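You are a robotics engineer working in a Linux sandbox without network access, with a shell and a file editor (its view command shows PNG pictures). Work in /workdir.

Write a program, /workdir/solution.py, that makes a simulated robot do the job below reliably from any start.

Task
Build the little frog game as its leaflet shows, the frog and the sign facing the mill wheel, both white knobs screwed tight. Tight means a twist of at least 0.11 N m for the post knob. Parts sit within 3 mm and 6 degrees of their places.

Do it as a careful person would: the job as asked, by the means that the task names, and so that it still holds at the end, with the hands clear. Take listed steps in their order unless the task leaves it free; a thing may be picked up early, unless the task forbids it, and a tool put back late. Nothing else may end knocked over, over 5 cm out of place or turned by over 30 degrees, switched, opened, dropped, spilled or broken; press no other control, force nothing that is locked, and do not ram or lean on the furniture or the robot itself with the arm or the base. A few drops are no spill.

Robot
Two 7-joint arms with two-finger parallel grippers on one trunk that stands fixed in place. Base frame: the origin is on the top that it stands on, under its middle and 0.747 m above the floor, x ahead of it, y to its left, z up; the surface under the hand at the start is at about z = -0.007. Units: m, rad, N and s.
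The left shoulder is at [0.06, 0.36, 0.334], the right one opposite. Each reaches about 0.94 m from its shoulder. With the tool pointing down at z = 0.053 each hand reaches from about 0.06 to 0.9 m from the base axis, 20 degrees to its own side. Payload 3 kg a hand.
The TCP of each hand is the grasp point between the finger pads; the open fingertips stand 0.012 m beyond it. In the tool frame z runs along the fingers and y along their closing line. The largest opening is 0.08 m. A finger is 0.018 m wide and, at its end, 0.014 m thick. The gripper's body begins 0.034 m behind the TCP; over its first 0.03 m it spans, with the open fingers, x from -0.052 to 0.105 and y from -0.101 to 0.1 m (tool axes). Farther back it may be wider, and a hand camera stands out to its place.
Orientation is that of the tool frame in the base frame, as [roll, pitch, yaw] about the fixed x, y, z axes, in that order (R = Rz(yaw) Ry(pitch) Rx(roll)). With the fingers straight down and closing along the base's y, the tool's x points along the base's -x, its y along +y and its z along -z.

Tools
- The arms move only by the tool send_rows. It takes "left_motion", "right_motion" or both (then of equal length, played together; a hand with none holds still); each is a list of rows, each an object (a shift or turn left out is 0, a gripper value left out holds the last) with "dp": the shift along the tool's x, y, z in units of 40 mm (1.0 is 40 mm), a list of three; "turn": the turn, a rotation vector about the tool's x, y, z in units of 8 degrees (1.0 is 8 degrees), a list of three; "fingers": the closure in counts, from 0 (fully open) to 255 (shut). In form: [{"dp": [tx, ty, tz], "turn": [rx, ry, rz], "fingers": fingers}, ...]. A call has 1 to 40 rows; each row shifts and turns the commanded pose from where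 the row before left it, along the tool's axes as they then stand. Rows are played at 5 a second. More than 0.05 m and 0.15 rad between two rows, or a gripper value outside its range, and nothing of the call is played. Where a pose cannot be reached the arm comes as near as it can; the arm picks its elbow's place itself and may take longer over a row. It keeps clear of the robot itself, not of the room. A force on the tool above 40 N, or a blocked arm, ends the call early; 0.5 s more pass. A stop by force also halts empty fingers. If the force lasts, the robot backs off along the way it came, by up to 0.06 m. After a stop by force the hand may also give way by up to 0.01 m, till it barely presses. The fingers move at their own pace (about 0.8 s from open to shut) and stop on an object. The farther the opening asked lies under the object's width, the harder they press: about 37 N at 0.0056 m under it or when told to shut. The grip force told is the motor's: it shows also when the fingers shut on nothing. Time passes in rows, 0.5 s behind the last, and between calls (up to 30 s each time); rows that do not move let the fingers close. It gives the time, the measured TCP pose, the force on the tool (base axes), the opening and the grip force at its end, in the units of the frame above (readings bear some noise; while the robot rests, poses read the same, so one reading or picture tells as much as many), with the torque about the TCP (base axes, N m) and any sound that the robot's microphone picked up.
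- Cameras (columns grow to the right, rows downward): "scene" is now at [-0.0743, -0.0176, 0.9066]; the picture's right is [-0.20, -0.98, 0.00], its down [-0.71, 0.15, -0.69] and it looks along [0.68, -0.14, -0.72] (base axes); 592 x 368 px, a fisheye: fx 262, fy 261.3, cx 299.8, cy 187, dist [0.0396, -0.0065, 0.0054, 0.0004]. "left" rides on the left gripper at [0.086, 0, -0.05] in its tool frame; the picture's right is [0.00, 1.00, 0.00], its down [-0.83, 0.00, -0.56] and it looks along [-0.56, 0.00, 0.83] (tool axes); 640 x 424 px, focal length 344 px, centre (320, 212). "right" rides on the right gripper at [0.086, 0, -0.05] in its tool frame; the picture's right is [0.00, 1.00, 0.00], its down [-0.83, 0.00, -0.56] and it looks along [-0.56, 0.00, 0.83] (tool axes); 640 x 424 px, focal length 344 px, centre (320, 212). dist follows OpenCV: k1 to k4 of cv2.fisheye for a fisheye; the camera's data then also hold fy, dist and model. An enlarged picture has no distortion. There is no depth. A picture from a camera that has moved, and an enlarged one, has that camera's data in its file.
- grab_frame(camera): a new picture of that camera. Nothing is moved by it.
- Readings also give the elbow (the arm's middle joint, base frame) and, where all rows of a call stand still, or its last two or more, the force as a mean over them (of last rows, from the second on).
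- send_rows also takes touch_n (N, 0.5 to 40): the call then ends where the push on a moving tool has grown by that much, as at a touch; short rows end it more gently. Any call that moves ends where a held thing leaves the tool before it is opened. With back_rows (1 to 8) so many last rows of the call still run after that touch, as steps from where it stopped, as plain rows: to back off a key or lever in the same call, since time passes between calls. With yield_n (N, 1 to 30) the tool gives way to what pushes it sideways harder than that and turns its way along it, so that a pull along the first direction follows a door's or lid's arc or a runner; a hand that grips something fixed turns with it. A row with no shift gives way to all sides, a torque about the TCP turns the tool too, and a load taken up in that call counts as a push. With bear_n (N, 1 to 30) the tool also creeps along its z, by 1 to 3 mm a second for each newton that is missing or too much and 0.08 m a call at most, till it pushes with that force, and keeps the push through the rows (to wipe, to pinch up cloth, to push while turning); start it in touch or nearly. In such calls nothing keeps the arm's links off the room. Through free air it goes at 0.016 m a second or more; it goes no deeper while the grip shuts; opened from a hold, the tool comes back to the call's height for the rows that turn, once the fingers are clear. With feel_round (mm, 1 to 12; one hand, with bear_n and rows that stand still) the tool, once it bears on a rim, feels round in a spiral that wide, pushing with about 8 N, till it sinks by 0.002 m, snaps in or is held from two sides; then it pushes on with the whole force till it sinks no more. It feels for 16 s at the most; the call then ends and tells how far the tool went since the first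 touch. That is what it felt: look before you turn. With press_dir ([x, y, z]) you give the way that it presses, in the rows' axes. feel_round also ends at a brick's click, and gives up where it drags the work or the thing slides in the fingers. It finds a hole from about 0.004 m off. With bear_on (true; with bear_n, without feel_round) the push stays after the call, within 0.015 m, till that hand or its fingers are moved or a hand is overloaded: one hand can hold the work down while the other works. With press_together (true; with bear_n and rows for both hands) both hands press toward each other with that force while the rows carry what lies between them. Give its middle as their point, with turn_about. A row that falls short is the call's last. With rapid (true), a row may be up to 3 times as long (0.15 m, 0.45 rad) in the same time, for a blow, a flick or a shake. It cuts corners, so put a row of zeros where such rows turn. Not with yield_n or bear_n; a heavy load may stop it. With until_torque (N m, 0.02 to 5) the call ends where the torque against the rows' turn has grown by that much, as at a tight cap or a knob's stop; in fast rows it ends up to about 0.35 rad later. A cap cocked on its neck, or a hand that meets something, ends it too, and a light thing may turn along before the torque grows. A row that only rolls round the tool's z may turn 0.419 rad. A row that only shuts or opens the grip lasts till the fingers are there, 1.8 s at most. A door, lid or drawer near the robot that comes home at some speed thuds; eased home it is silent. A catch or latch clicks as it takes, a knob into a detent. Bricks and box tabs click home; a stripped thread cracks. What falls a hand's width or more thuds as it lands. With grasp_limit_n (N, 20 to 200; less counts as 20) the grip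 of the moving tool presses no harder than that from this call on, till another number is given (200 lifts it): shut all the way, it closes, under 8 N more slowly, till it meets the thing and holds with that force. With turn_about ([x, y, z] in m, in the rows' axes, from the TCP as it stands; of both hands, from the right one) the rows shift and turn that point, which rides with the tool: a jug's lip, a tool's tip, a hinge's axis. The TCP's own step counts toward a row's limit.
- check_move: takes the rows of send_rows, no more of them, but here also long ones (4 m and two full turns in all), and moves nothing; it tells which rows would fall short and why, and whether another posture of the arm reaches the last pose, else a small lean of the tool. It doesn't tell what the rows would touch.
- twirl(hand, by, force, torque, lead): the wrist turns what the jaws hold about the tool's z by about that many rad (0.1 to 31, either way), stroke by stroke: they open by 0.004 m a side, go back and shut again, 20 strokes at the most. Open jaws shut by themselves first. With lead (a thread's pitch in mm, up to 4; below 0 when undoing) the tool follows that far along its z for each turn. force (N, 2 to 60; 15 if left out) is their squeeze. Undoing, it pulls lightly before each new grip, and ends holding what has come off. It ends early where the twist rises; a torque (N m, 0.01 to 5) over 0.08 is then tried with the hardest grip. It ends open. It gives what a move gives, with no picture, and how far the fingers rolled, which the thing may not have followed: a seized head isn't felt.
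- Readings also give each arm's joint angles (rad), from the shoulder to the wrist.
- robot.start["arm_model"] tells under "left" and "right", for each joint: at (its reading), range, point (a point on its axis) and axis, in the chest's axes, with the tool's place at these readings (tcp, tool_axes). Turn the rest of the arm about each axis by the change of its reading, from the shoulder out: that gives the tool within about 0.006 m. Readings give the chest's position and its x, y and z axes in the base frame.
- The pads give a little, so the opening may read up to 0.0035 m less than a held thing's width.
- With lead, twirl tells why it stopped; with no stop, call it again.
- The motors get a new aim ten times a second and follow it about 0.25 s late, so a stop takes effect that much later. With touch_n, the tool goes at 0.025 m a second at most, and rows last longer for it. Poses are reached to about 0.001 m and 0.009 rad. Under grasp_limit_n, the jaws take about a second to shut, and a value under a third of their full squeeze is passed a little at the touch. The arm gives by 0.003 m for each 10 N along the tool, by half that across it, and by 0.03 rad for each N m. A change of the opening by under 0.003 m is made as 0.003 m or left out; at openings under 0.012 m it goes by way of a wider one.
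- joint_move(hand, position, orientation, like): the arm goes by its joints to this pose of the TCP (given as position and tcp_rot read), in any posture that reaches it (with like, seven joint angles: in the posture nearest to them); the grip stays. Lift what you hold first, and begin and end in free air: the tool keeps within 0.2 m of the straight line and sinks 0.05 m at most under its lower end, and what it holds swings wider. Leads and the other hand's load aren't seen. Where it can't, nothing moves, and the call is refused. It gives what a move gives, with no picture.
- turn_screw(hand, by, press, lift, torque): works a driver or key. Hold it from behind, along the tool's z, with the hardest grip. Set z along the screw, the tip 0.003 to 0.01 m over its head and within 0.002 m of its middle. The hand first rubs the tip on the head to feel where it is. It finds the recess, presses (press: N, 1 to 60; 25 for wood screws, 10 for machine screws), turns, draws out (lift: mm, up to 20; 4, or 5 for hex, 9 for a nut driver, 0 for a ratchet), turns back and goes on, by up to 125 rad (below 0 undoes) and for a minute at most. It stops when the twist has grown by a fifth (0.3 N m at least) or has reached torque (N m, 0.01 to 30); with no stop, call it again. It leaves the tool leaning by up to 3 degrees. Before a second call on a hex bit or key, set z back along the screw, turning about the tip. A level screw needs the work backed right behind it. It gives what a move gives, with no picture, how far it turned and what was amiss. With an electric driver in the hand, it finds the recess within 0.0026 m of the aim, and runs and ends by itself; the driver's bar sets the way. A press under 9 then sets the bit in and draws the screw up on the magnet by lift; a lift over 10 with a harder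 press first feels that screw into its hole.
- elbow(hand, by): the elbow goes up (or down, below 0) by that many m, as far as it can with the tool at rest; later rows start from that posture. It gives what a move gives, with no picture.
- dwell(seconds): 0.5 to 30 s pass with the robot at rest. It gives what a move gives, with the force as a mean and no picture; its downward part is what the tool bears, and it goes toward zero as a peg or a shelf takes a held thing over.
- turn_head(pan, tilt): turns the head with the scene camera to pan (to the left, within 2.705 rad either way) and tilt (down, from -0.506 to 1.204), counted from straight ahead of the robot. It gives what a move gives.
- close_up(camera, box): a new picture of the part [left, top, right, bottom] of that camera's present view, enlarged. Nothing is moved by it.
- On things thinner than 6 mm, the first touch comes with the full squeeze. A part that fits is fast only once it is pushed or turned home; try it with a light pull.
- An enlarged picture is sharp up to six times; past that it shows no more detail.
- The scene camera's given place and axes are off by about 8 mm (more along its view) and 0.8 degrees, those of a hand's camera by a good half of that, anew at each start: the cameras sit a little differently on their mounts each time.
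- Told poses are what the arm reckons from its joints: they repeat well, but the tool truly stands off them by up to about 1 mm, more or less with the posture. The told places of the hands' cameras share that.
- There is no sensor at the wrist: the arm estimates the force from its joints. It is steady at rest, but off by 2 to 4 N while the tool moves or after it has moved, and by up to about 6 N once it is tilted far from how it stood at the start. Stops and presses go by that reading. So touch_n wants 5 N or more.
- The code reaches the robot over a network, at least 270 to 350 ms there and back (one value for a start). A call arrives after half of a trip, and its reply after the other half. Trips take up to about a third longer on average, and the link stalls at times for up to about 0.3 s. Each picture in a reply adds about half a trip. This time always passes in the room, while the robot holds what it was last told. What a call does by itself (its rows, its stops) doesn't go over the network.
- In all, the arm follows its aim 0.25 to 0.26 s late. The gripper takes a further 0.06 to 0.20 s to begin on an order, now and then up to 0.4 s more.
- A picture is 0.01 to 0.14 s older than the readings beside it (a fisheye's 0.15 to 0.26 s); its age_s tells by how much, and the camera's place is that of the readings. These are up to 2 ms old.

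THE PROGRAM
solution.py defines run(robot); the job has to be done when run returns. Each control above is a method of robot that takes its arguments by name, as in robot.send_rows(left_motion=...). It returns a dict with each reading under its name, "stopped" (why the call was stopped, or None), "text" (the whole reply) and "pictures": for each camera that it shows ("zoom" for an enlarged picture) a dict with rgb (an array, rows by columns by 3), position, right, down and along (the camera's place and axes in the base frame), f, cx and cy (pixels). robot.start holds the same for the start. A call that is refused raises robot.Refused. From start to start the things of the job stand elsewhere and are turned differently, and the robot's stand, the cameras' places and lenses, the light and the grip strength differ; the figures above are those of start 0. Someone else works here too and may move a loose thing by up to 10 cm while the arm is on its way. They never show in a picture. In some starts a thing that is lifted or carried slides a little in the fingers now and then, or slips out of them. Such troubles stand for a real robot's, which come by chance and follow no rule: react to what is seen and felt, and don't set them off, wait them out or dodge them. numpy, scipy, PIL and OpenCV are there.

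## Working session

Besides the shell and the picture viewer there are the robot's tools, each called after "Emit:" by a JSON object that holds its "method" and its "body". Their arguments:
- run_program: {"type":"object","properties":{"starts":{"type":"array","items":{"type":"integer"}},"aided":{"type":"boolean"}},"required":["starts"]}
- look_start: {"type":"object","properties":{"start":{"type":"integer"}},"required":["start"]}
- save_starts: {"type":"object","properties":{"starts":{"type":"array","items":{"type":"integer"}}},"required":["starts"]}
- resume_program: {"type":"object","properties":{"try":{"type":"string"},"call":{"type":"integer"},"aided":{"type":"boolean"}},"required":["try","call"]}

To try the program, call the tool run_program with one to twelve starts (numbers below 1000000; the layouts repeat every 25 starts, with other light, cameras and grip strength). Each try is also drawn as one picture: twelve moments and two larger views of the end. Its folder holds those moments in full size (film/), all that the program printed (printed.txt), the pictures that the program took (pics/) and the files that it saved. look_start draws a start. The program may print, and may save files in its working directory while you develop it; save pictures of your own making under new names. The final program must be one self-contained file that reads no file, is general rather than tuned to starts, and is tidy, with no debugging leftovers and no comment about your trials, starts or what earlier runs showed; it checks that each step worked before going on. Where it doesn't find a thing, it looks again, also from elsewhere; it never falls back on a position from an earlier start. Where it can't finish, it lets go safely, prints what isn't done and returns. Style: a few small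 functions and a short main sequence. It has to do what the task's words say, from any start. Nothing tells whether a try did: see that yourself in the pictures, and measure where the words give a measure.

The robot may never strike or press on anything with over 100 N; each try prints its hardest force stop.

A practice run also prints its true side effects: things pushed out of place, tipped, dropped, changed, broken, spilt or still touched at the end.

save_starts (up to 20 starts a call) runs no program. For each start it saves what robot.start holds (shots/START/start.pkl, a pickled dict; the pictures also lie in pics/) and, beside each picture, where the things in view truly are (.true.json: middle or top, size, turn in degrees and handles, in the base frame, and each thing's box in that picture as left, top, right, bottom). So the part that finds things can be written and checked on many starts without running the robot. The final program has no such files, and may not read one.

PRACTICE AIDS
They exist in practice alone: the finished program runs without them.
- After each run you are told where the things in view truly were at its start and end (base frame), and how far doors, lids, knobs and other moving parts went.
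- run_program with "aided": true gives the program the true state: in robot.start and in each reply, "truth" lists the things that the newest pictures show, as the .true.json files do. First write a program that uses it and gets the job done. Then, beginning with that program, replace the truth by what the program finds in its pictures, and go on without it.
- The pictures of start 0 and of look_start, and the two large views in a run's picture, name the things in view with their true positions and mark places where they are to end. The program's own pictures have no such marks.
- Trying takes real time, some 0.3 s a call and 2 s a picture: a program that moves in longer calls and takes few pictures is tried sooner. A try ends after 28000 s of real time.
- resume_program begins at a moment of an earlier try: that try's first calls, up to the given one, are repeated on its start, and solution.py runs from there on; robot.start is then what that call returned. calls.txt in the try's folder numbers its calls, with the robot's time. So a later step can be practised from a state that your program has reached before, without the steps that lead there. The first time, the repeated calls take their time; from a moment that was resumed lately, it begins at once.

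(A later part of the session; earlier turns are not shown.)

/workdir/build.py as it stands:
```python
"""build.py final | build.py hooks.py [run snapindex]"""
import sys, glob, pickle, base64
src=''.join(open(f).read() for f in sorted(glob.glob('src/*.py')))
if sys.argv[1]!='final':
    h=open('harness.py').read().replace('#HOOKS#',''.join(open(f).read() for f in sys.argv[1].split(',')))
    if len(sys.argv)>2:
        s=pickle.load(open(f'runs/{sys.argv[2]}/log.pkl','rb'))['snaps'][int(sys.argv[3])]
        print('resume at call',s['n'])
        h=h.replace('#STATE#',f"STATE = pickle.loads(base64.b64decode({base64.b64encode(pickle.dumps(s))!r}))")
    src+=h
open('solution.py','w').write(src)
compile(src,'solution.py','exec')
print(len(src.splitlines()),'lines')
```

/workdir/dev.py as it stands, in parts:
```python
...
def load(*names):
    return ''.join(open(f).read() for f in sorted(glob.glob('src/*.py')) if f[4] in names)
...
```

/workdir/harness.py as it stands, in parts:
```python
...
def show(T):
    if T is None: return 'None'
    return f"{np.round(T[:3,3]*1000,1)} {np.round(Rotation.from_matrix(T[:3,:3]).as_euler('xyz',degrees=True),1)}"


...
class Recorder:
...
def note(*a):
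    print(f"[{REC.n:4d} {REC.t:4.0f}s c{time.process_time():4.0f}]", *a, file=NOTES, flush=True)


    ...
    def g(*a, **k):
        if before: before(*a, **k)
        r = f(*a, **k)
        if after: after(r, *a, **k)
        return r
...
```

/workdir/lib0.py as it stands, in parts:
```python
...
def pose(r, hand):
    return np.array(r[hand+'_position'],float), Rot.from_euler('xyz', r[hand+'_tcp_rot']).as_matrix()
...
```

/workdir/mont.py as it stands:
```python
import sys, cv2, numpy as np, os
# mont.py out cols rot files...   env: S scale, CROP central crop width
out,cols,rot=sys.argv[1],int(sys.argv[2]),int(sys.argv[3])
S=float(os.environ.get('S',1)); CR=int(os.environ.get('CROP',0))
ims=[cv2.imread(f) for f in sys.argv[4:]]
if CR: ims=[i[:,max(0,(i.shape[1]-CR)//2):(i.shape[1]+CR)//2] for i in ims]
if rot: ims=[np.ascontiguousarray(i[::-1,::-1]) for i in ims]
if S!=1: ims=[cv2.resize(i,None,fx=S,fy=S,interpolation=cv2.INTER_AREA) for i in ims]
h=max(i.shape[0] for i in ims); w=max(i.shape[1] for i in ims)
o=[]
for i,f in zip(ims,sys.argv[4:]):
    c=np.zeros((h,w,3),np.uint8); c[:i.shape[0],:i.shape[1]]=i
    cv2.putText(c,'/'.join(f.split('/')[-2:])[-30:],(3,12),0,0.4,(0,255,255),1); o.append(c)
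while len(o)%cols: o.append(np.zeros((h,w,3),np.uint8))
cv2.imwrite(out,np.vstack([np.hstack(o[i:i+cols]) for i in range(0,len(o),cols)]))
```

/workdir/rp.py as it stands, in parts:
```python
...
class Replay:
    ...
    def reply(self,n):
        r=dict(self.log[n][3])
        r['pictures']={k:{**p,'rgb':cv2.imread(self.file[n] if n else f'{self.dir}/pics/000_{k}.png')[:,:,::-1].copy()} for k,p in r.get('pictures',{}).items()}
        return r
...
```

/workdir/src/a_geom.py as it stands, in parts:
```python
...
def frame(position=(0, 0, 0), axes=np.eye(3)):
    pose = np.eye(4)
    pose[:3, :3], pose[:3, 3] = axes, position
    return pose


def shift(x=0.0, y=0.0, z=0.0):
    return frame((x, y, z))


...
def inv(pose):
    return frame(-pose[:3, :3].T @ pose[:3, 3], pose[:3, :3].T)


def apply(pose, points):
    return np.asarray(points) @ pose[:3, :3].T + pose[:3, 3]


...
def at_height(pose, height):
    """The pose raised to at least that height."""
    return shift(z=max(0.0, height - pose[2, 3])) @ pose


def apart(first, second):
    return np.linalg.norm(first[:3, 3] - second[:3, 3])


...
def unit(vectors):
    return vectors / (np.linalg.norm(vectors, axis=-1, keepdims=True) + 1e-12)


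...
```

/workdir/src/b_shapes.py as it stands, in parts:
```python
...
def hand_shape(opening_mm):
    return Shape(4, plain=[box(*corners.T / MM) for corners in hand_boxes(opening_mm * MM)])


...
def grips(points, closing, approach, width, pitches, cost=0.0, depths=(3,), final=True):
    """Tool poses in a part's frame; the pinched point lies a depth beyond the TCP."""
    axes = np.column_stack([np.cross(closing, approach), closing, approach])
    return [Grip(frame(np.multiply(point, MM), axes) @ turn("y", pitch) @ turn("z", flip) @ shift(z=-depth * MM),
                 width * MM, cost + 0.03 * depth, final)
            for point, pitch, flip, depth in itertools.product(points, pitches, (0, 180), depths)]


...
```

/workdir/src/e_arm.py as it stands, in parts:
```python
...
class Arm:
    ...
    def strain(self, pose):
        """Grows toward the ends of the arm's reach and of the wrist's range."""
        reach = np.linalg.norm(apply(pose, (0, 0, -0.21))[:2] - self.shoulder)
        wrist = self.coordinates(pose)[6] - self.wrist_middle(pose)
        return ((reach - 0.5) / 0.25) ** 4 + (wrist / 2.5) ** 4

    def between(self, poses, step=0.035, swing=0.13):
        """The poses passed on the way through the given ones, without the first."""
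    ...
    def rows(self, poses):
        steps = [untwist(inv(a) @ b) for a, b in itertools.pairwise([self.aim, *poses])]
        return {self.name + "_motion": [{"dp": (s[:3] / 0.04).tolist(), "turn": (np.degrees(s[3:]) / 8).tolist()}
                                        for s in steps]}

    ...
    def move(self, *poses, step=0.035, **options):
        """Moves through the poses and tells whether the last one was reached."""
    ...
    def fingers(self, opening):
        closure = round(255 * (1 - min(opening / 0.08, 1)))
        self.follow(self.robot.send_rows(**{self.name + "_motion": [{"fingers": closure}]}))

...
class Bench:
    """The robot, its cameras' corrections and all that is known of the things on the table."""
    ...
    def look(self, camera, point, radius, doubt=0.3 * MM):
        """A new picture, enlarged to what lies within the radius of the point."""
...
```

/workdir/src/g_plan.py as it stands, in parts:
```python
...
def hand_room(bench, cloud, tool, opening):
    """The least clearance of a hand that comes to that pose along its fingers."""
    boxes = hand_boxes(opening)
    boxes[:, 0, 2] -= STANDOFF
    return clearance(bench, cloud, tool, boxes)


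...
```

View /workdir/runs/008_start0/film.png

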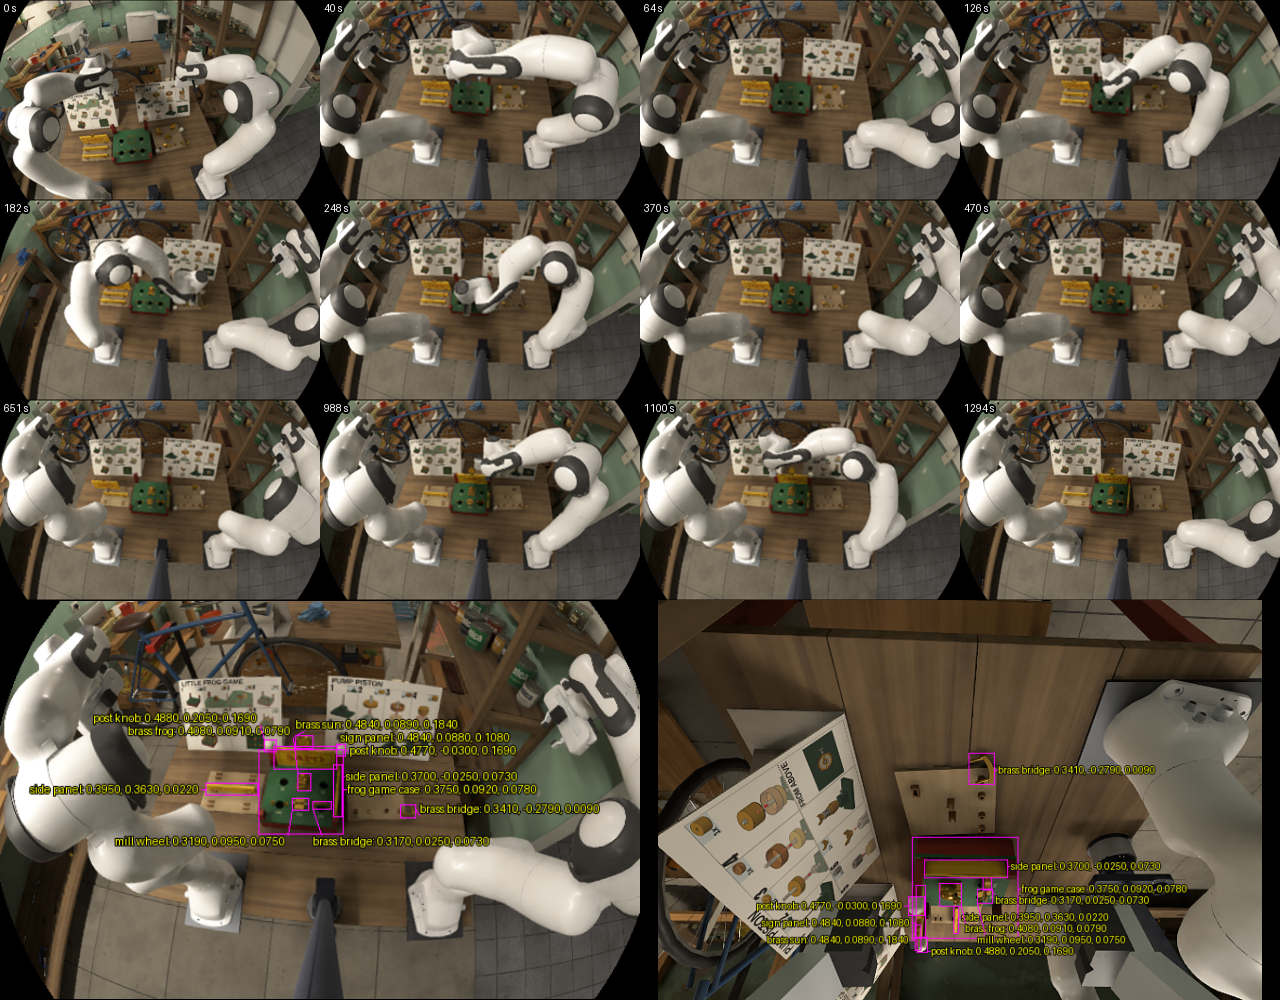

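```bash
cd /workdir && cat > n.sh <<'E'
#!/bin/bash
# n.sh run from to
awk -v a=$2 -v b=$3 '{s=$0; sub(/^\[ */,"",s); n=s+0; if(n>=a&&n<=b) print}' /workdir/runs/$1/notes.txt | sed -E 's/ +/ /g; s/ c ?[0-9]+\]/]/; s/\[ /[/g; s/ \]/]/g; s/; the commanded pose.*(heard|$)/ \1/; s/the force on the tool changed by as much as was asked/TOUCH/; s/send_rows stopped in //' | cut -c1-170
E
chmod +x n.sh; ./n.sh 008_start9 40 113; ./n.sh 008_start9 318 356; ./n.sh 008_start0 84 113; python - <<'E'
import pickle
L={e[0]:e for e in pickle.load(open('runs/008_start9/log.pkl','rb'))['log']}
print(L[59][3]['stopped'])
for n,e in L.items():
    if e[1]=='twirl':
        r=e[3]; print(n,r['time_s'],r['right_position'],r['right_tcp_rot'],r['right_grip_width'],r['right_ft_force'],r['right_ft_torque'],[l for l in r['text'].splitlines() if not l.startswith(('left_','right_','chest','head','time'))])
print(L[488][3]['right_position'],L[488][3]['right_tcp_rot'],L[526][3]['right_position'],L[526][3]['right_tcp_rot'])
print([k for k in L[533][3] if not k.startswith(('left_','right_'))])
E
```

```text
[40 59s] TAKE frog right cost 0.7 grip [0. 4. 26.] [180. 0. -90.] open 55
[44 110s] look [462.9 -153.9 3.3] [-0. 0. 21.8] change [1.4 1.2 -1.6] [-0.5 -0.4 -0.]
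[46 112s] look [462.9 -153.7 3.2] [0. -0. 21.6] change [0.1 0.2 -0.1] [0. -0. -0.2]
[49 121s] held 0.0386
[49 121s] GOAL [377.2 65.7 53.4] [0. 0. -83.8]
[53 127s] measure vs goal [0.8 1. 20.7] [0.8 -0.1 -0.9] change [0.8 0.4 -0.4] [0.8 -0.2 -1.3] 0.87
[57 130s] measure vs goal [0.6 0.5 8.4] [-0.1 -1.2 -0.1] change [0.2 0.4 -0.6] [-0.1 -1.1 0.] 0.85
[59 135s] stop: row 4 (right hand): TOUCH 
[59 135s] lower 1.5 False at [0.2 0.4 4.9] [-0. -0.1 -0.] F [1.7, 0.0, -2.2]
[62 135s] measure vs goal [0.2 0.9 4.9] [0.8 -0.8 -0.1] change [-0. 0.5 -0.1] [0.8 -0.7 -0.] 0.66
[66 138s] measure vs goal [-1.1 -0.5 8.9] [1. 2.1 -0.2] change [-1.1 -0.2 -0.] [1. 2. -0.] 0.74
[68 143s] lower 1.5 True at [-0.4 -0.4 1.7] [-0. 0. -0.1] F [1.7, -0.6, -2.2]
[71 143s] measure vs goal [0.4 0.3 1.8] [0.6 -0.8 -0.2] change [0.8 0.7 0.] [0.6 -0.8 -0.1] 0.8
[72 146s] lower -2.0 False at [0.4 0.4 1.] [-0. -0.2 0.2] F [-1.4, -2.6, 4.5]
[77 150s] measure vs goal [-0.3 0.5 1.3] [0.9 -0.2 0.2] change [-0.3 0.5 1.3] [0.9 -0.2 0.2] 0.83
[78 158s] SNAP 1 mill wheel
[84 158s] TAKE mill wheel left cost 0.9 grip [0. 0. 18.] [180. 0. 0.] open 19
[88 172s] look [364.2 -231.9 23.6] [-14.6 -0.2 86.1] change [-0. -0. -2.2] [1.1 -4.1 -0.5]
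[90 174s] look [364.1 -232.4 23.6] [-15. -0.2 85.9] change [-0.5 0.1 0.] [-0.4 0. -0.1]
[93 182s] held 0.0025
[93 182s] GOAL [287.7 56. 77.9] [-0. -0. 96.2]
[97 186s] measure vs goal [0.4 -0.1 24.4] [0.2 0.2 -0.1] change [0.1 -0.2 2.] [0.1 0.4 0.] 0.88
[101 189s] measure vs goal [0. 0.1 9.9] [0.1 0.6 -0.2] change [0.3 -0.1 -0.1] [-0.1 0.4 -0.1] 0.89
[103 194s] lower 3.0 True at [0.5 -0. 2.7] [-0. 0.2 -0.2] F [-0.8, -1.2, -0.6]
[106 194s] measure vs goal [0.3 0. 2.5] [0. 0. -0.1] change [-0.2 0. -0.2] [0. -0.2 0.1] 0.87
[107 197s] lower -2.0 True at [0.3 0.1 -1.7] [0. 0. -0.2] F [-1.3, 0.5, 2.5]
[112 201s] measure vs goal [0.4 -0.6 -0.1] [4.6 0.2 -0.1] change [0.4 -0.6 -0.1] [4.6 0.2 -0.1] 0.47
[113 208s] SNAP 2 bridge
[318 531s] TAKE sun right cost 0.7 grip [0. 0. 53.] [180. 0. 0.] open 24
[322 540s] look [429.8 -291.5 2.9] [-0. 0. -93.6] change [-0.6 -2.5 0.4] [-1.6 1.1 0.8]
[324 542s] look [429.8 -291.7 2.7] [0. 0. -93.7] change [0.2 0. -0.2] [0. -0. -0.1]
[327 550s] held 0.008
[327 550s] GOAL [450.6 73.9 150.7] [0.3 -0.2 -83.9]
[331 554s] measure vs goal [0.5 2.7 27.1] [0.6 0.5 -2.] change [0.8 1.9 -1.1] [0.6 0.5 -1.6] 0.68
[335 557s] measure vs goal [-0.1 2.8 15.5] [2.4 0.3 0.2] change [-0.4 1.9 0.3] [2.4 0.1 0.3] 0.59
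[337 562s] stop: row 4 (right hand): TOUCH 
[337 562s] lower 7.5 False at [-0.3 0.7 12.9] [0.1 -0. 0.1] F [1.2, -1.2, -0.4]
[340 562s] measure vs goal [-0.2 3.2 11.9] [2.4 -0.8 -1.5] change [0.1 2.5 -1.] [2.4 -0.8 -1.6] 0.85
[344 565s] measure vs goal [0.6 -2.6 14.3] [-2.2 -1. 1.4] change [1.6 -2.7 -0.8] [-2.1 -1.4 1.4] 0.7
[346 570s] lower 7.5 False at [1. 0.4 9.9] [0.2 -0.3 -0.1] F [0.1, -1.9, 3.2]
[349 570s] measure vs goal [1. 0.9 9.6] [-0.7 -0.3 0.4] change [-0. 0.5 -0.3] [-0.9 0. 0.4] 0.68
[353 573s] measure vs goal [-0.6 0.8 12.5] [2.1 -0.6 -0.6] change [0.1 0.8 0.3] [2.2 -1. -0.4] 0.76
[355 578s] stop: row 4 (right hand): TOUCH 
[355 578s] lower 7.5 False at [-0.8 -0.1 11.4] [-0.1 0.1 0.3] F [2.5, -1.9, 2.5]
[84 158s] TAKE mill wheel left cost 0.9 grip [0. 0. 18.] [180. 0. 0.] open 19
[88 172s] look [401.1 -168.3 22.9] [-14.8 -0.5 93.1] change [-1.2 0.5 -2.1] [0. -5.3 -0.3]
[90 174s] look [401. -168.1 23.6] [-14.6 -0.9 92.9] change [0.3 -0.1 0.7] [0.1 -0.3 -0.2]
[93 182s] held 0.0025
[93 182s] GOAL [320.3 95.7 77.8] [-0. -0. 87.7]
[97 186s] measure vs goal [1.3 0.2 23.] [0.2 0.9 0.2] change [1.4 0.1 0.1] [0.3 0.8 0.] 0.87
[101 189s] measure vs goal [-0.3 0.8 11.4] [-0.5 0.7 0.2] change [-0.2 0.2 0.1] [-0.2 0.5 0.] 0.85
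[103 194s] lower 3.0 True at [-0.3 0.6 3.6] [-0.1 -0. 0.3] F [-0.8, -1.9, -0.5]
[106 194s] measure vs goal [-0.3 0.3 3.8] [-0.2 -0.1 0.3] change [0. -0.3 0.2] [-0.1 -0.1 -0.] 0.85
[107 198s] lower -2.0 True at [0. -0.2 -1.3] [-0.2 -0.1 0.3] F [-0.6, -1.6, 0.9]
[112 202s] measure vs goal [0.1 0.6 -2.2] [-14.1 0. 0.2] change [0.1 0.6 -2.2] [-14.1 0. 0.2] 0.73
[113 208s] SNAP 2 mill wheel
stopped in row 4 (right hand): the force on the tool changed by as much as was asked; the commanded pose now lies on the row's line, as far along as the tool got
492 862.5 [0.4626, -0.0435, 0.1861] [3.128, -0.023, -0.941] 0.0 [-1.2, 0.7, 0.4] [-0.32, -0.12, -0.01] ['heard: thud', 'fingers rolled: 2.618', 'strokes: 2', 'stopped: the grip shut on nothing']
530 976.9 [0.462, -0.0443, 0.1847] [-3.129, 0.009, -1.158] 0.0478 [2.1, 1.5, 1.5] [-0.22, 0.11, 0.01] ['fingers rolled: 12.008', 'strokes: 6']
531 1020.8 [0.4612, -0.0437, 0.1839] [3.131, 0.01, 2.543] 0.0465 [0.1, -1.9, -0.2] [0.06, -0.09, -0.03] ['fingers rolled: 12.008', 'strokes: 5']
532 1072.7 [0.4614, -0.0443, 0.1829] [-3.138, 0.021, 3.098] 0.046 [1.9, 1.1, -0.4] [-0.22, 0.07, 0.0] ['fingers rolled: 12.008', 'strokes: 5']
533 1116.2 [0.4613, -0.0447, 0.1837] [-3.122, -0.014, -1.129] 0.0453 [0.6, 0.4, -0.2] [-0.12, -0.17, 0.03] ['fingers rolled: 4.084', 'strokes: 5', 'stopped: the twist at the wrist rose to the torque asked for']
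572 1239.7 [0.4369, 0.1901, 0.18] [3.136, -0.015, -0.913] 0.0476 [-0.7, -0.3, -0.3] [-0.23, -0.21, -0.18] ['fingers rolled: 12.008', 'strokes: 6']
573 1283.2 [0.4367, 0.1905, 0.1774] [-3.117, 0.014, 2.789] 0.0476 [1.9, 0.5, 0.0] [-0.15, 0.1, -0.16] ['fingers rolled: 12.008', 'strokes: 5']
574 1335.3 [0.4366, 0.1906, 0.1764] [-3.103, -0.011, -2.93] 0.0476 [1.0, 0.7, 0.3] [-0.19, 0.01, -0.03] ['fingers rolled: 12.008', 'strokes: 5']
575 1360.3 [0.4373, 0.1908, 0.1759] [3.107, -0.014, -0.508] 0.0476 [2.8, 0.4, -1.5] [-0.14, 0.27, -0.11] ['fingers rolled: 1.553', 'strokes: 3', 'stopped: the twist at the wrist rose to the torque asked for']
[0.4626, -0.0439, 0.1886] [3.14, -0.025, -1.461] [0.4628, -0.0436, 0.1849] [-3.136, 0.005, -1.725]
['stopped', 'text', 'time_s', 'chest position', 'chest axes', 'head pan, tilt', 'fingers rolled', 'strokes', 'pictures']
```

```bash
cd /workdir && S=0.8 python mont.py v/a.png 1 0 runs/008_start9/d{0057,0101,0335,0340}_m.jpg; ./n.sh 008_start9 473 498;  ./n.sh 008_start9 511 580
```

```text
[473 816s] look [368.6 -154.2 3.2] [-0. -0. -101.7] change [0.1 -1. 0.1] [-2.6 0.2 -0.]
[475 818s] look [368.8 -154.1 2.5] [0. 0. -101.7] change [-0.1 0.2 -0.6] [0. 0. 0.]
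[478 826s] held 0.0306
[478 826s] GOAL [462.7 -43.6 153.4] [0. 0. -83.7]
[482 830s] measure vs goal [-0.4 -0.6 26.6] [-0.6 0.6 0.1] change [0.2 -0.5 -0.2] [-0.7 0.5 -0.] 0.55
[486 833s] measure vs goal [-1.4 0.4 15.2] [0.5 1.1 0.] change [-1.3 1. -0.2] [0.7 1.1 0.] 0.54
[488 838s] stop: row 4 (right hand): TOUCH 
[488 838s] lower 7.0 False at [-0.2 0.2 12.7] [-0. 0.1 -0.] F [-1.2, 1.6, 0.0]
[491 838s] measure vs goal [-0.6 0.7 12.8] [1.1 1.3 0.] change [-0.4 0.4 0.1] [1.1 1.2 0.] 0.71
[492 862s] stop: twirl the grip shut on nothing heard: thud
[497 866s] measure vs goal [0.9 -1. -0.1] [0.3 -0.2 -0.] change [0.9 -1. -0.1] [0.3 -0.2 -0.] 0.22
[498 873s] SNAP 12 knob
[511 902s] look [468.1 -160. 2.8] [0. 0. -114.6] change [-0.4 0.6 -0.5] [-0.2 0.5 0.]
[513 904s] look [467.8 -160. 2.6] [0. -0. -114.6] change [0. -0.2 -0.3] [-0. -0. -0.]
[516 912s] held 0.0306
[516 912s] GOAL [462.8 -43.5 153.4] [0. 0. -113.7]
[520 915s] measure vs goal [-0.4 0.8 27.] [-0.1 -1. -0.1] change [0. 0.7 0.9] [-0.1 -0.8 0.] 0.8
[524 918s] measure vs goal [-0.5 0.4 14.2] [-0.3 0.2 -0.1] change [-0.5 -0.2 0.3] [-0.2 0.2 -0.] 0.8
[526 923s] stop: row 4 (right hand): TOUCH 
[526 923s] lower 7.0 False at [-0.6 0.7 10.6] [-0.1 -0.2 -0.1] F [0.2, -0.2, -1.0]
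[529 923s] measure vs goal [-0.3 0.5 10.4] [-0.1 -0.1 -0.1] change [0.2 -0.2 -0.2] [-0. 0.1 -0.] 0.87
[533 1116s] stop: twirl the twist at the wrist rose to the torque asked for
[538 1120s] measure vs goal [0.2 0.5 0.1] [2.2 -1.5 -0.] change [0.2 0.5 0.1] [2.2 -1.5 -0.] 0.92
[539 1126s] SNAP 13 knob
[546 1126s] search sun 1 [0.38 0.33 0.02] [365.3 179.4 59.1] [-2.1 1.4 179.6] 0.52
[546 1126s] search sun 1 [0.38 -0.21 0.02] [282.9 -61.2 56.2] [1. -2. -168.9] 0.5
[546 1126s] search sun 3 [0.38 0.33 0.02] [360.4 185.6 59.] [-78. -1.8 -103.4] 0.41
[546 1126s] search sun 3 [0.38 -0.21 0.02] [536.5 -64.9 11.3] [-95.9 -0.9 19.8] 0.56
[548 1126s] search sun 4 [0.34 0.06 0.02] [541.2 -58.6 3.8] [-90.9 1.4 22.7] 0.68
[549 1126s] TAKE knob right cost 1.2 grip [0. 0. 22.] [180. 0. -60.] open 48
[553 1162s] look [469.6 -289.5 0.8] [-23.8 -8.4 -112.] change [-0.1 -0.7 -0.1] [-0.4 0.4 -0.]
[555 1164s] look [469.6 -289.7 0.4] [-24.6 -8.7 -111.9] change [0.2 0.2 -0.4] [-0.7 -0.3 0.]
[558 1172s] held 0.0306
[558 1172s] GOAL [437. 190.2 153.4] [0. -0. -23.9]
[562 1178s] measure vs goal [0.5 0.4 25.7] [1.1 0.5 -0.2] change [0.2 -0. -1.6] [0.8 0.5 0.] 0.81
[566 1181s] measure vs goal [-0.1 0.5 15.4] [0.5 0.2 0.2] change [0.2 0.1 1.] [0.3 0.1 0.] 0.84
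[568 1186s] stop: row 4 (right hand): TOUCH 
[568 1186s] lower 7.0 False at [0.3 -0.3 6.3] [0.1 0. 0.1] F [0.8, 0.9, -1.2]
[571 1186s] measure vs goal [0.2 -0. 6.] [-0.1 -0.1 0.1] change [-0.1 0.3 -0.4] [-0.2 -0.1 0.] 0.77
[575 1360s] stop: twirl the twist at the wrist rose to the torque asked for
[580 1364s] measure vs goal [0.2 0. 0.2] [-0.2 -0.7 0.] change [0.2 0. 0.2] [-0.2 -0.7 0.] 0.95
```

View /workdir/v/a.png

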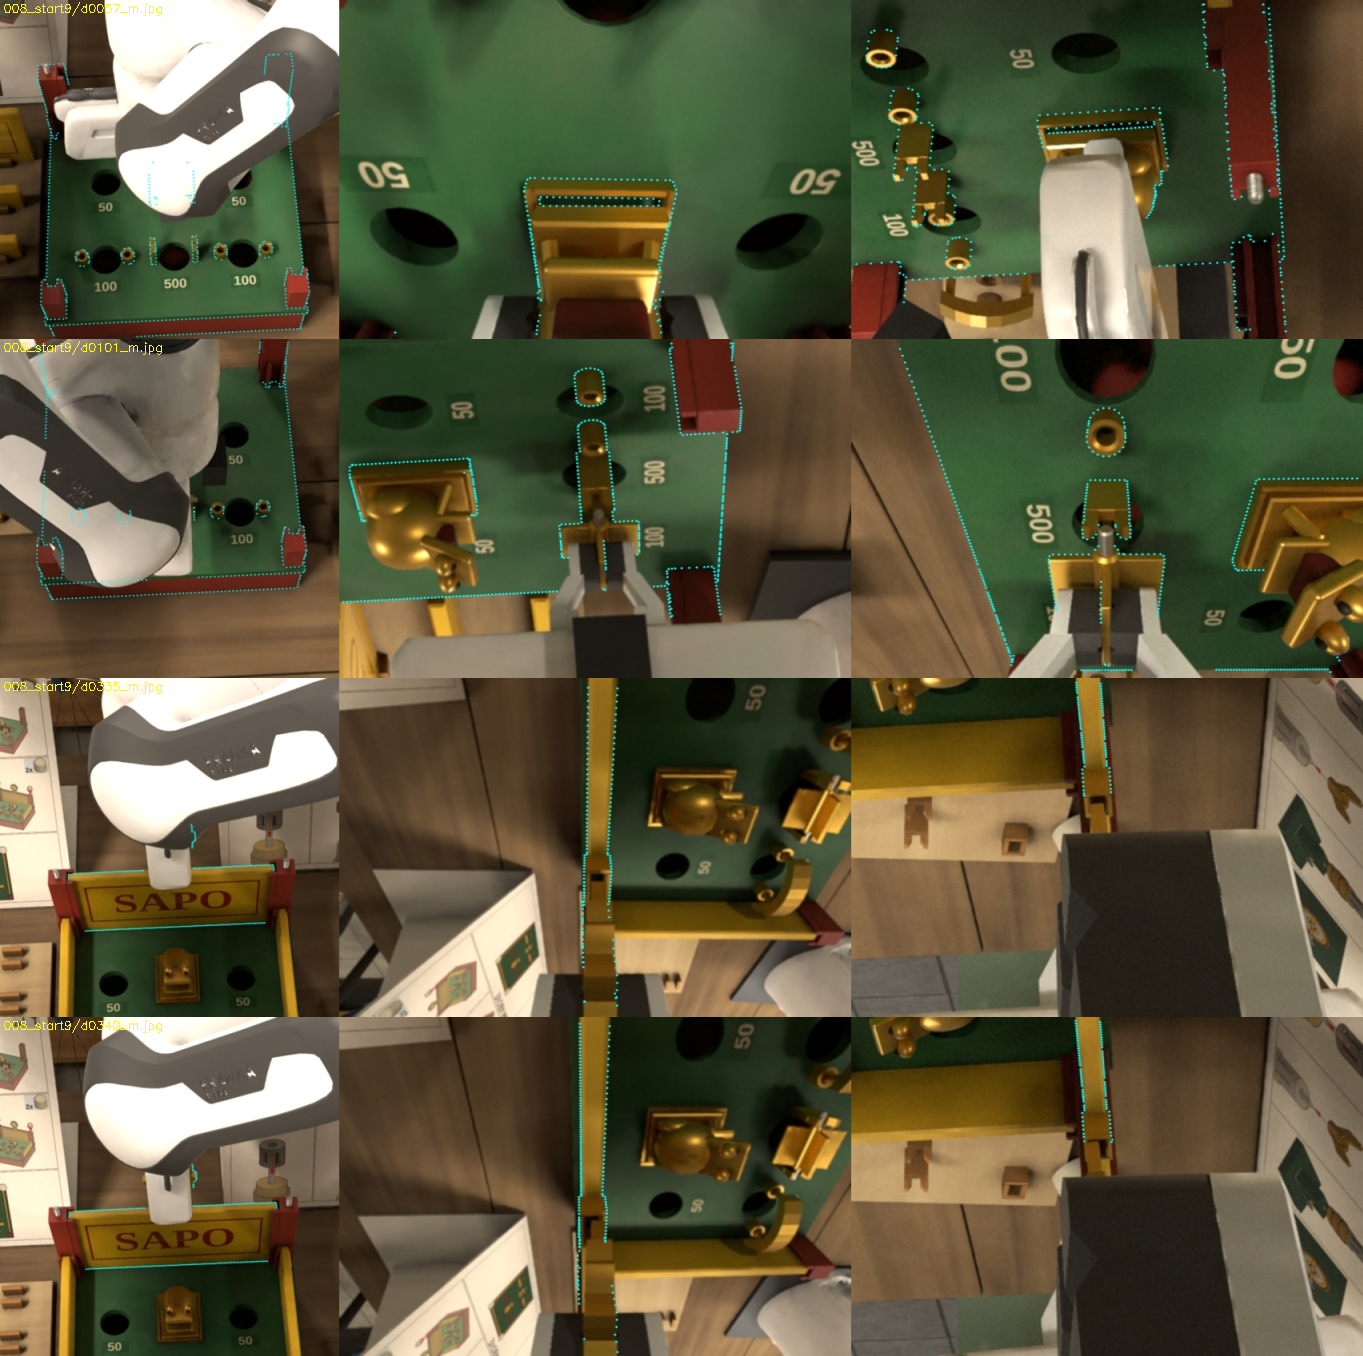

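```bash
cd /workdir && python - <<'E'
import pickle,numpy as np
np.set_printoptions(precision=2,suppress=True,linewidth=170)
L={e[0]:e for e in pickle.load(open('runs/008_start0/log.pkl','rb'))['log']}
for h in ('right','left'):
    last=None
    for n,e in L.items():
        if e[1]=='send_rows' and h+'_motion' in e[2] and len(e[2][h+'_motion'])>9 and n<(230 if h=='right' else 335):
            r=e[3]; print(h[0],n,len(e[2][h+'_motion']),np.array(r[h+'_position']),np.degrees(r[h+'_tcp_rot'][2]).round(),np.array(r[h+'_joint angles']),np.array(r[h+'_elbow']))
for n in (261,262,263,346,347,348,367,368):
    r=L[n][3]; print(n,r['time_s'],r['left_position'],r['left_grip_width'],r['left_gripper_force'],r['left_ft_force'])
L={e[0]:e for e in pickle.load(open('runs/008_start5/log.pkl','rb'))['log']}
for n in (408,412):
    r=L[n][3];h='right'; print(n,np.array(r[h+'_position']),np.degrees(r[h+'_tcp_rot']).round(),np.array(r[h+'_joint angles']),np.array(r[h+'_elbow']),r[h+'_ft_force'],r['stopped'])
E
```

```text
r 3 17 [ 0.38 -0.6   0.44] -90.0 [ 0.03 -0.52 -0.61  2.2  -0.09  1.5  -2.06] [-0.04 -0.41  0.64]
r 15 20 [0.32 0.08 0.32] -170.0 [-0.1  -0.09  1.09  2.12  0.2   1.18  0.72] [ 0.08 -0.29  0.65]
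r 17 12 [ 0.38 -0.    0.32] -90.0 [ 0.04 -0.27  0.78  2.33  0.22  1.01 -0.9 ] [ 0.03 -0.3   0.65]
r 19 13 [0.41 0.09 0.33] -10.0 [ 0.15  0.04  0.81  2.07 -0.26  0.97 -1.87] [ 0.12 -0.29  0.65]
r 21 16 [0.38 0.17 0.32] -90.0 [ 0.79  0.72  0.55  1.11 -0.54  2.   -0.3 ] [ 0.21 -0.14  0.53]
r 23 23 [ 0.38 -0.6   0.44] -90.0 [ 0.1  -0.54 -0.66  2.19 -0.12  1.5  -2.03] [-0.04 -0.42  0.64]
r 43 19 [ 0.46 -0.11  0.14] -87.0 [ 0.52  0.12  0.04  2.5  -0.01  0.52 -1.06] [ 0.16 -0.3   0.64]
r 47 13 [ 0.46 -0.11  0.03] -87.0 [ 0.52  0.43  0.03  2.45 -0.05  0.26 -1.04] [ 0.24 -0.25  0.59]
r 50 15 [0.41 0.09 0.1 ] -92.0 [ 0.73  0.44  0.18  2.14 -0.15  0.57 -0.51] [ 0.2  -0.21  0.59]
r 78 25 [ 0.38 -0.6   0.44] -90.0 [ 0.16 -0.58 -0.71  2.2  -0.15  1.5  -2.  ] [-0.05 -0.43  0.63]
r 124 24 [0.29 0.09 0.2 ] -91.0 [ 0.19  0.04  0.93  2.47 -0.53  0.53  0.03] [ 0.11 -0.28  0.65]
r 128 12 [0.31 0.1  0.09] -92.0 [ 0.34  0.46  0.72  2.29 -1.03  0.63  0.35] [ 0.23 -0.24  0.59]
r 150 24 [ 0.38 -0.6   0.44] -90.0 [-0.43 -0.42 -0.25  2.2   0.08  1.49 -2.23] [ 0.   -0.35  0.66]
r 161 24 [0.29 0.09 0.2 ] -93.0 [-0.48 -0.65  1.67  2.4   0.68  0.67 -0.82] [-0.08 -0.2   0.58]
r 165 13 [0.32 0.1  0.09] -93.0 [-0.88 -0.74  2.09  2.31  0.81  0.52 -0.9 ] [-0.04 -0.13  0.54]
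r 187 24 [ 0.38 -0.6   0.44] -90.0 [-0.58 -0.41 -0.13  2.2   0.12  1.5  -2.27] [ 0.01 -0.34  0.66]
l 2 17 [0.38 0.6  0.44] 90.0 [ 0.05 -0.53 -0.63  2.2  -0.1   1.5  -2.05] [-0.04  0.41  0.64]
l 6 15 [0.32 0.11 0.32] 170.0 [-0.   -0.64  0.67  2.57  0.44  1.28  0.19] [-0.08  0.31  0.63]
l 8 12 [0.38 0.2  0.31] 90.0 [ 0.19 -0.59  0.28  2.69  0.18  1.04 -1.25] [-0.05  0.36  0.64]
l 10 13 [0.42 0.11 0.32] 10.0 [ 0.46 -0.4   0.2   2.56 -0.1   0.84 -2.26] [0.01 0.37 0.66]
l 12 16 [0.38 0.03 0.31] 90.0 [ 0.39  0.08  0.59  2.02 -0.38  1.6  -0.48] [0.13 0.28 0.64]
l 14 17 [0.38 0.6  0.44] 90.0 [ 0.13 -0.56 -0.68  2.2  -0.14  1.5  -2.01] [-0.05  0.43  0.64]
l 87 26 [ 0.37 -0.16  0.15] 92.0 [ 0.6   0.41  0.45  2.12 -0.72  0.56  0.07] [0.2  0.22 0.59]
l 91 13 [ 0.4  -0.17  0.04] 93.0 [ 0.69  0.71  0.35  1.91 -0.87  0.6   0.16] [0.25 0.17 0.52]
l 94 13 [0.32 0.1  0.12] 88.0 [ 0.28 -0.06  0.53  2.82  0.08  0.37 -0.87] [0.1  0.31 0.65]
l 113 19 [0.38 0.6  0.44] 90.0 [-0.07 -0.49 -0.54  2.2  -0.05  1.49 -2.11] [-0.03  0.4   0.65]
l 198 25 [ 0.33 -0.15  0.15] 66.0 [ 0.54  0.38  0.54  2.13 -0.31  0.69 -0.69] [0.2  0.23 0.6 ]
l 202 12 [ 0.33 -0.15  0.04] 67.0 [ 0.65  0.63  0.4   2.08 -0.48  0.52 -0.58] [0.24 0.19 0.54]
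l 205 10 [0.32 0.03 0.12] 87.0 [ 0.35  0.08  0.54  2.65 -0.11  0.42 -0.62] [0.13 0.29 0.64]
l 224 21 [0.38 0.6  0.44] 90.0 [-0.04 -0.5  -0.56  2.21 -0.07  1.49 -2.09] [-0.03  0.4   0.64]
l 256 13 [0.33 0.36 0.15] 88.0 [-0.94 -0.99  1.28  3.01  1.21  1.03 -2.4 ] [-0.02  0.11  0.53]
l 260 13 [0.34 0.36 0.04] 88.0 [-1.41 -0.84  1.92  2.89  1.69  0.79 -2.68] [0.1  0.1  0.52]
l 263 21 [0.34 0.29 0.24] 106.0 [-0.74 -1.27  1.04  2.88  0.99  1.41 -1.8 ] [-0.11  0.11  0.47]
l 264 40 [0.34 0.29 0.09] 106.0 [-0.94 -0.95  1.66  2.92  1.49  0.95 -1.96] [-0.03  0.1   0.51]
l 265 11 [0.34 0.29 0.07] 106.0 [-1.01 -0.94  1.75  2.9   1.57  0.92 -2.  ] [-0.01  0.09  0.51]
l 268 15 [0.38 0.6  0.44] 90.0 [-1.46 -0.51  0.59  2.18  0.4   1.6  -2.56] [0.1  0.26 0.64]
l 279 14 [0.34 0.33 0.16] 96.0 [-0.83 -1.01  1.23  3.    1.15  1.06 -2.13] [-0.05  0.12  0.53]
l 283 12 [0.34 0.33 0.05] 96.0 [-1.25 -0.8   1.85  2.9   1.6   0.76 -2.37] [0.06 0.1  0.54]
l 286 19 [ 0.36 -0.02  0.15] 178.0 [-0.8  -0.99  1.69  2.34  1.2   1.1   0.09] [-0.07  0.11  0.5 ]
l 299 20 [ 0.37 -0.02  0.09] 178.0 [-0.96 -0.92  1.91  2.31  1.21  0.93  0.07] [-0.03  0.1   0.5 ]
l 305 22 [0.38 0.6  0.44] 90.0 [-0.72 -0.41 -0.01  2.2   0.16  1.51 -2.32] [0.02 0.33 0.66]
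l 316 13 [0.45 0.34 0.21] 88.0 [-0.49 -0.29  0.58  2.71  0.26  0.68 -1.73] [0.06 0.31 0.66]
l 320 13 [0.46 0.34 0.1 ] 87.0 [-0.56  0.11  0.57  2.73 -0.18  0.32 -1.43] [0.17 0.38 0.64]
l 328 14 [0.46 0.42 0.1 ] 88.0 [-0.63  0.1   0.44  2.72 -0.28  0.33 -1.53] [0.17 0.39 0.64]
l 331 12 [0.38 0.6  0.44] 90.0 [-0.73 -0.4   0.01  2.19  0.17  1.51 -2.33] [0.02 0.33 0.66]
261 485.4 [0.336, 0.3647, 0.0373] 0.0092 36.7 [0.8, -1.1, -0.8]
262 487.5 [0.3354, 0.3645, 0.0824] 0.0092 36.5 [0.7, -0.3, -0.8]
263 490.1 [0.3408, 0.2856, 0.2426] 0.0 28.7 [0.4, -0.4, -0.3]
346 640.0 [0.3937, 0.3032, 0.0372] 0.0263 0.0 [-0.8, -1.7, 0.3]
347 641.6 [0.3938, 0.3034, 0.0373] 0.0092 36.9 [-0.7, -1.6, 0.4]
348 643.4 [0.3935, 0.3035, 0.0666] 0.0 27.4 [0.1, 1.0, 1.3]
367 679.2 [0.3931, 0.3025, 0.0374] 0.0092 37.4 [-0.5, 0.1, -0.2]
368 681.5 [0.3938, 0.3025, 0.0819] 0.0 28.9 [0.3, -0.2, 0.4]
408 [ 0.37 -0.08  0.13] [180.  -1. -83.] [ 1.69  0.02 -0.95  2.67  0.03  0.46 -0.99] [ 0.12 -0.3   0.65] [0.2, -1.2, 0.3] None
412 [ 0.37 -0.08  0.03] [-180.    1.  -82.] [ 1.34  0.43 -0.45  2.57  0.82  0.26 -1.59] [ 0.14 -0.18  0.59] [0.4, -1.8, 0.7] stopped in row 12 (right hand): the arm was blocked (forearm on something outside); the commanded pose is now the measured one
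```

```bash
cd /workdir && cat > hk_exp.py <<'E'
def dev_run(robot):
    bench = Bench(robot)
    L, R = bench.arms['left'], bench.arms['right']
    def meet(ga, gb):
        a, b = ga[:3, 2], gb[:3, 2]
        return frame((0.42, 0, 0.33), Rotation.align_vectors([(0, 0, -1), (0, -1, 0)], [unit(a + b), unit(a - b)])[0].as_matrix())
    tests = [('side', grips([(-15, 0, 20)], Z, Y, 40, (0,), 0, (9,)), [g for x in (70, 55, 45, 35) for g in grips([(x, 0, 32)], Y, -Z, 10, (0,))]),
             ('bridge', grips([(0, 0, 28.5)], X, -Z, 56, (135,), 0, (7,)), grips([(0, 0, 35)], Y, -Z, 14, (0,))),
             ('bridge', grips([(0, 0, 28.5)], X, -Z, 56, (120,), 0, (7,)), grips([(0, 0, 35)], Y, -Z, 14, (0,)))]
    for name, gas, gbs in tests:
        for a in (R, L): a.move(at_height(a.aim, 0.4), a.park)
        ga = min(gas, key=lambda g: L.strain(meet(g.pose, gbs[0].pose) @ g.pose))
        M = meet(ga.pose, gbs[0].pose)
        L.fingers(ga.width); R.fingers(gbs[0].width + .014)
        note(name, L.move(M @ ga.pose), show(L.tool))
        for gb in gbs:
            T = M @ gb.pose
            bench.case.pose = shift(z=-1)
            room = hand_room(bench, apply(L.tool, hand_shape(round(ga.width * 1000)).cloud), T, gb.width + .014)
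            way = R.between([R.aim, T @ shift(z=-.1)], .25, .8) + R.between([T @ shift(z=-.1), T], .0101)
            note(show(gb.pose), round(R.strain(T), 1), round(room * 1000), len(way), robot.check_move(**R.rows(way))['text'][:330])
            if room > .003 and R.strain(T) < 1:
                note(R.move(T @ shift(z=-.1)), R.move(T, step=.005, touch_n=8), show(inv(T) @ R.tool), R.reply['text'][-150:] if apart(T, R.tool) > .003 else '')
                bench.look('scene', M[:3, 3], .2)
                R.move(T @ shift(z=-.1))
    for by in (0.2, 0.2):
        r = robot.elbow(hand='right', by=by); note(r['right_elbow'], R.reply['right_elbow'], r['right_position'], R.reply['right_position'], r['text'][-200:])
E
python build.py hk_exp.py
```

```text
1305 lines
```

Emit:
{"method": "run_program", "body": {"starts": [0]}}

```text
start 0: the program ran to its end; ended at 212 s after 77 calls; force stops 0; side effects: none; picture: runs/009_start0/film.png
truly, at the start (base frame, m): frog game case middle [0.376, 0.093, 0.078], turned -92.0 degrees; sign panel middle [0.456, 0.361, 0.057], turned -92.0 degrees; side panel middle [0.336, 0.365, 0.022], turned -92.0 degrees; side panel middle [0.396, 0.363, 0.022], turned -92.0 degrees; brass frog middle [0.461, -0.109, 0.028], turned -87.0 degrees; brass bridge middle [0.332, -0.147, 0.022], turned -114.0 degrees; brass bridge middle [0.341, -0.279, 0.009], turned 108.0 degrees; mill wheel middle [0.401, -0.167, 0.024], turned -87.0 degrees; brass sun middle [0.474, -0.219, 0.035], turned -87.0 degrees; post knob middle [0.314, -0.073, 0.018], turned 88.0 degrees; post knob middle [0.449, -0.284, 0.013], turned 179.0 degrees; pump piston leaflet middle [0.679, -0.188, 0.125], turned -92.0 degrees; frog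 game leaflet middle [0.685, 0.401, 0.125], turned -92.0 degrees; figure board middle [0.406, -0.167, 0.012], turned -87.0 degrees; panel rack middle [0.396, 0.363, 0.004], turned -92.0 degrees
truly, at the end (base frame, m): frog game case middle [0.376, 0.093, 0.078], turned -92.0 degrees; sign panel middle [0.456, 0.361, 0.057], turned -92.0 degrees; side panel middle [0.336, 0.365, 0.022], turned -92.0 degrees; side panel middle [0.396, 0.363, 0.022], turned -92.0 degrees; brass frog middle [0.461, -0.109, 0.028], turned -87.0 degrees; brass bridge middle [0.332, -0.147, 0.022], turned -114.0 degrees; brass bridge middle [0.341, -0.279, 0.009], turned 108.0 degrees; mill wheel middle [0.401, -0.167, 0.024], turned -87.0 degrees; brass sun middle [0.474, -0.219, 0.035], turned -87.0 degrees; post knob middle [0.314, -0.073, 0.018], turned 88.0 degrees; post knob middle [0.449, -0.284, 0.013], turned 179.0 degrees; figure board middle [0.406, -0.167, 0.012], turned -87.0 degrees; pump piston leaflet middle [0.679, -0.188, 0.125], turned -92.0 degrees
```

```bash
cd /workdir; cut -c1-420 runs/009_start0/notes.txt | sed 's/  */ /g'; cat > hk_exp.py <<'E'
def dev_run(robot):
    for tq in (0.15, 0.2, 0.25, 0.3, 0.4, 0.5, 0.7, 1.0):
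        r = robot.twirl(hand='right', by=1.5, force=15, torque=tq, lead=1.0)
        note(tq, r['right_position'], r['right_ft_torque'], [l for l in r['text'].splitlines() if not l.startswith(('left_','right_','chest','head','time'))][:5])
    r = robot.grab_frame(camera='right')
    note([t for t in r['truth'] if 'knob' in t['name'] or 'case' in t['name']])
E
python build.py hk_exp.py
```

```text
[ 5 16s c 1] side True [435.5 -8.5 350.2] [-135.1 -0.2 -179.8]
[ 6 16s c 1] [70. 0. 35.] [180. 0. 180.] 0.3 15 13 every row is in reach
[ 8 26s c 1] True True [ 0.4 -0.4 0.8] [ 0. -0. 0.3] 
[ 11 28s c 1] [70. 0. 35.] [180. 0. 0.] 0.3 15 14 every row is in reach
[ 13 39s c 1] True True [-0.6 0.6 -0. ] [-0.2 0.1 -0.1] 
[ 16 42s c 1] [55. 0. 35.] [180. 0. 180.] 0.2 15 14 every row is in reach
[ 18 53s c 1] True True [ 0. -0.4 0.5] [ 0.1 0.1 -0.1] 
[ 21 55s c 1] [55. 0. 35.] [180. 0. 0.] 0.3 15 14 every row is in reach
[ 23 66s c 1] True True [-0.2 0.8 0.7] [-0. -0. 0.] 
[ 26 69s c 1] [45. 0. 35.] [180. 0. 180.] 0.2 15 14 every row is in reach
[ 28 80s c 1] True True [ 0.2 -0.8 0.1] [-0.1 -0. 0.1] 
[ 31 82s c 1] [45. 0. 35.] [180. 0. 0.] 0.3 15 14 every row is in reach
[ 33 94s c 1] True True [-0.4 1.2 -0. ] [-0. 0.1 -0.2] 
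[ 36 96s c 1] [35. 0. 35.] [180. 0. 180.] 0.2 11 14 every row is in reach
[ 38 107s c 1] True True [ 0.1 -0.6 0.4] [ 0.1 -0.1 0.1] 
[ 41 109s c 1] [35. 0. 35.] [180. 0. 0.] 0.2 11 14 every row is in reach
[ 43 120s c 1] True True [-0.6 1. 1.2] [-0. 0.1 -0.2] 
[ 50 139s c 1] bridge True [420.1 -20. 342.5] [-179.2 67.5 90.6]
[ 51 139s c 1] [ 0. 0. 38.] [180. 0. 180.] 0.2 14 14 every row is in reach
[ 53 150s c 1] True True [1.5 0.3 0.8] [-0.1 0. 0. ] 
[ 56 152s c 1] [ 0. 0. 38.] [180. 0. 0.] 0.2 14 14 every row is in reach
[ 58 163s c 1] True True [-1.1 0.6 -0. ] [-0. 0. 0.1] 
[ 65 184s c 2] bridge True [420.2 -19.2 346.3] [-179.7 59.6 90.1]
[ 66 184s c 2] [ 0. 0. 38.] [180. 0. 180.] 0.2 12 13 every row is in reach
[ 68 194s c 2] True True [ 0. -0.2 0.6] [ 0. -0.1 0.1] 
[ 71 196s c 2] [ 0. 0. 38.] [180. 0. 0.] 0.2 12 14 every row is in reach
[ 73 207s c 2] True True [-0.6 -0.2 0.9] [-0. 0.1 0.2] 
[ 76 211s c 2] [-0.009, -0.4279, 0.6459] [0.0459, -0.549, 0.6] [0.4199, -0.1191, 0.3983] [0.4201, -0.1196, 0.3988] 59]
right hand out of reach, approached as far as the arm can: row 1
chest position: [-0.0, -0.0, 0.334]
chest axes: [[1.0, 0.0, 0.0], [0.0, 1.0, 0.0], [0.0, 0.0, 1.0]]
head pan, tilt: [-0.202, 0.808]
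[ 77 212s c 2] [-0.009, -0.4279, 0.6459] [0.0459, -0.549, 0.6] [0.42, -0.1192, 0.3985] [0.4201, -0.1196, 0.3988] 59]
right hand out of reach, approached as far as the arm can: row 1
chest position: [-0.0, -0.0, 0.334]
chest axes: [[1.0, 0.0, 0.0], [0.0, 1.0, 0.0], [0.0, 0.0, 1.0]]
head pan, tilt: [-0.202, 0.808]
1284 lines
```

Emit:
{"method": "resume_program", "body": {"try": "008_start5", "call": 483, "aided": true}}

```text
start 5: the program ran to its end; ended at 1134 s after 9 calls; force stops 0; side effects: none; picture: runs/010_start5/film.png
truly, at the start (base frame, m): frog game case middle [0.313, 0.101, 0.077], turned -170.0 degrees; sign panel middle [0.401, 0.375, 0.056], turned -83.0 degrees; side panel middle [0.282, 0.36, 0.021], turned -83.0 degrees; side panel middle [0.341, 0.368, 0.021], turned -83.0 degrees; brass frog middle [0.471, -0.097, 0.027], turned -129.0 degrees; brass bridge middle [0.316, -0.083, 0.021], turned 106.0 degrees; brass bridge middle [0.28, -0.191, 0.017], turned -24.0 degrees; mill wheel middle [0.378, -0.161, 0.023], turned -85.0 degrees; brass sun middle [0.453, -0.21, 0.034], turned -85.0 degrees; post knob middle [0.371, -0.084, 0.017], turned -85.0 degrees; post knob middle [0.386, -0.239, 0.017], turned -85.0 degrees; frog game leaflet middle [0.56, 0.329, 0.125], turned -87.0 degrees; figure board middle [0.383, -0.161, 0.011], turned -85.0 degrees; panel rack middle [0.341, 0.368, 0.003], turned -83.0 degrees; pump piston leaflet middle [0.686, -0.142, 0.125], turned -85.0 degrees
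truly, at the end (base frame, m): frog game case middle [0.315, 0.101, 0.077], turned -170.0 degrees; sign panel middle [0.336, -0.005, 0.107], turned -170.0 degrees; side panel middle [0.199, 0.08, 0.072], turned -80.0 degrees; side panel middle [0.432, 0.121, 0.072], turned 100.0 degrees; brass frog middle [0.321, 0.068, 0.078], turned -169.0 degrees; brass bridge middle [0.236, 0.143, 0.072], turned -170.0 degrees; brass bridge middle [0.287, -0.176, 0.006], turned -14.0 degrees; mill wheel middle [0.305, 0.155, 0.074], turned 10.0 degrees; brass sun middle [0.336, -0.006, 0.183], turned -170.0 degrees; post knob middle [0.45, 0.015, 0.168], turned -179.0 degrees; post knob middle [0.386, -0.239, 0.017], turned -85.0 degrees; figure board middle [0.384, -0.161, 0.011], turned -85.0 degrees; pump piston leaflet middle [0.686, -0.142, 0.125], turned -85.0 degrees; frog game leaflet middle [0.56, 0.329, 0.125], turned -87.0 degrees; panel rack middle [0.341, 0.368, 0.003], turned -83.0 degrees
```

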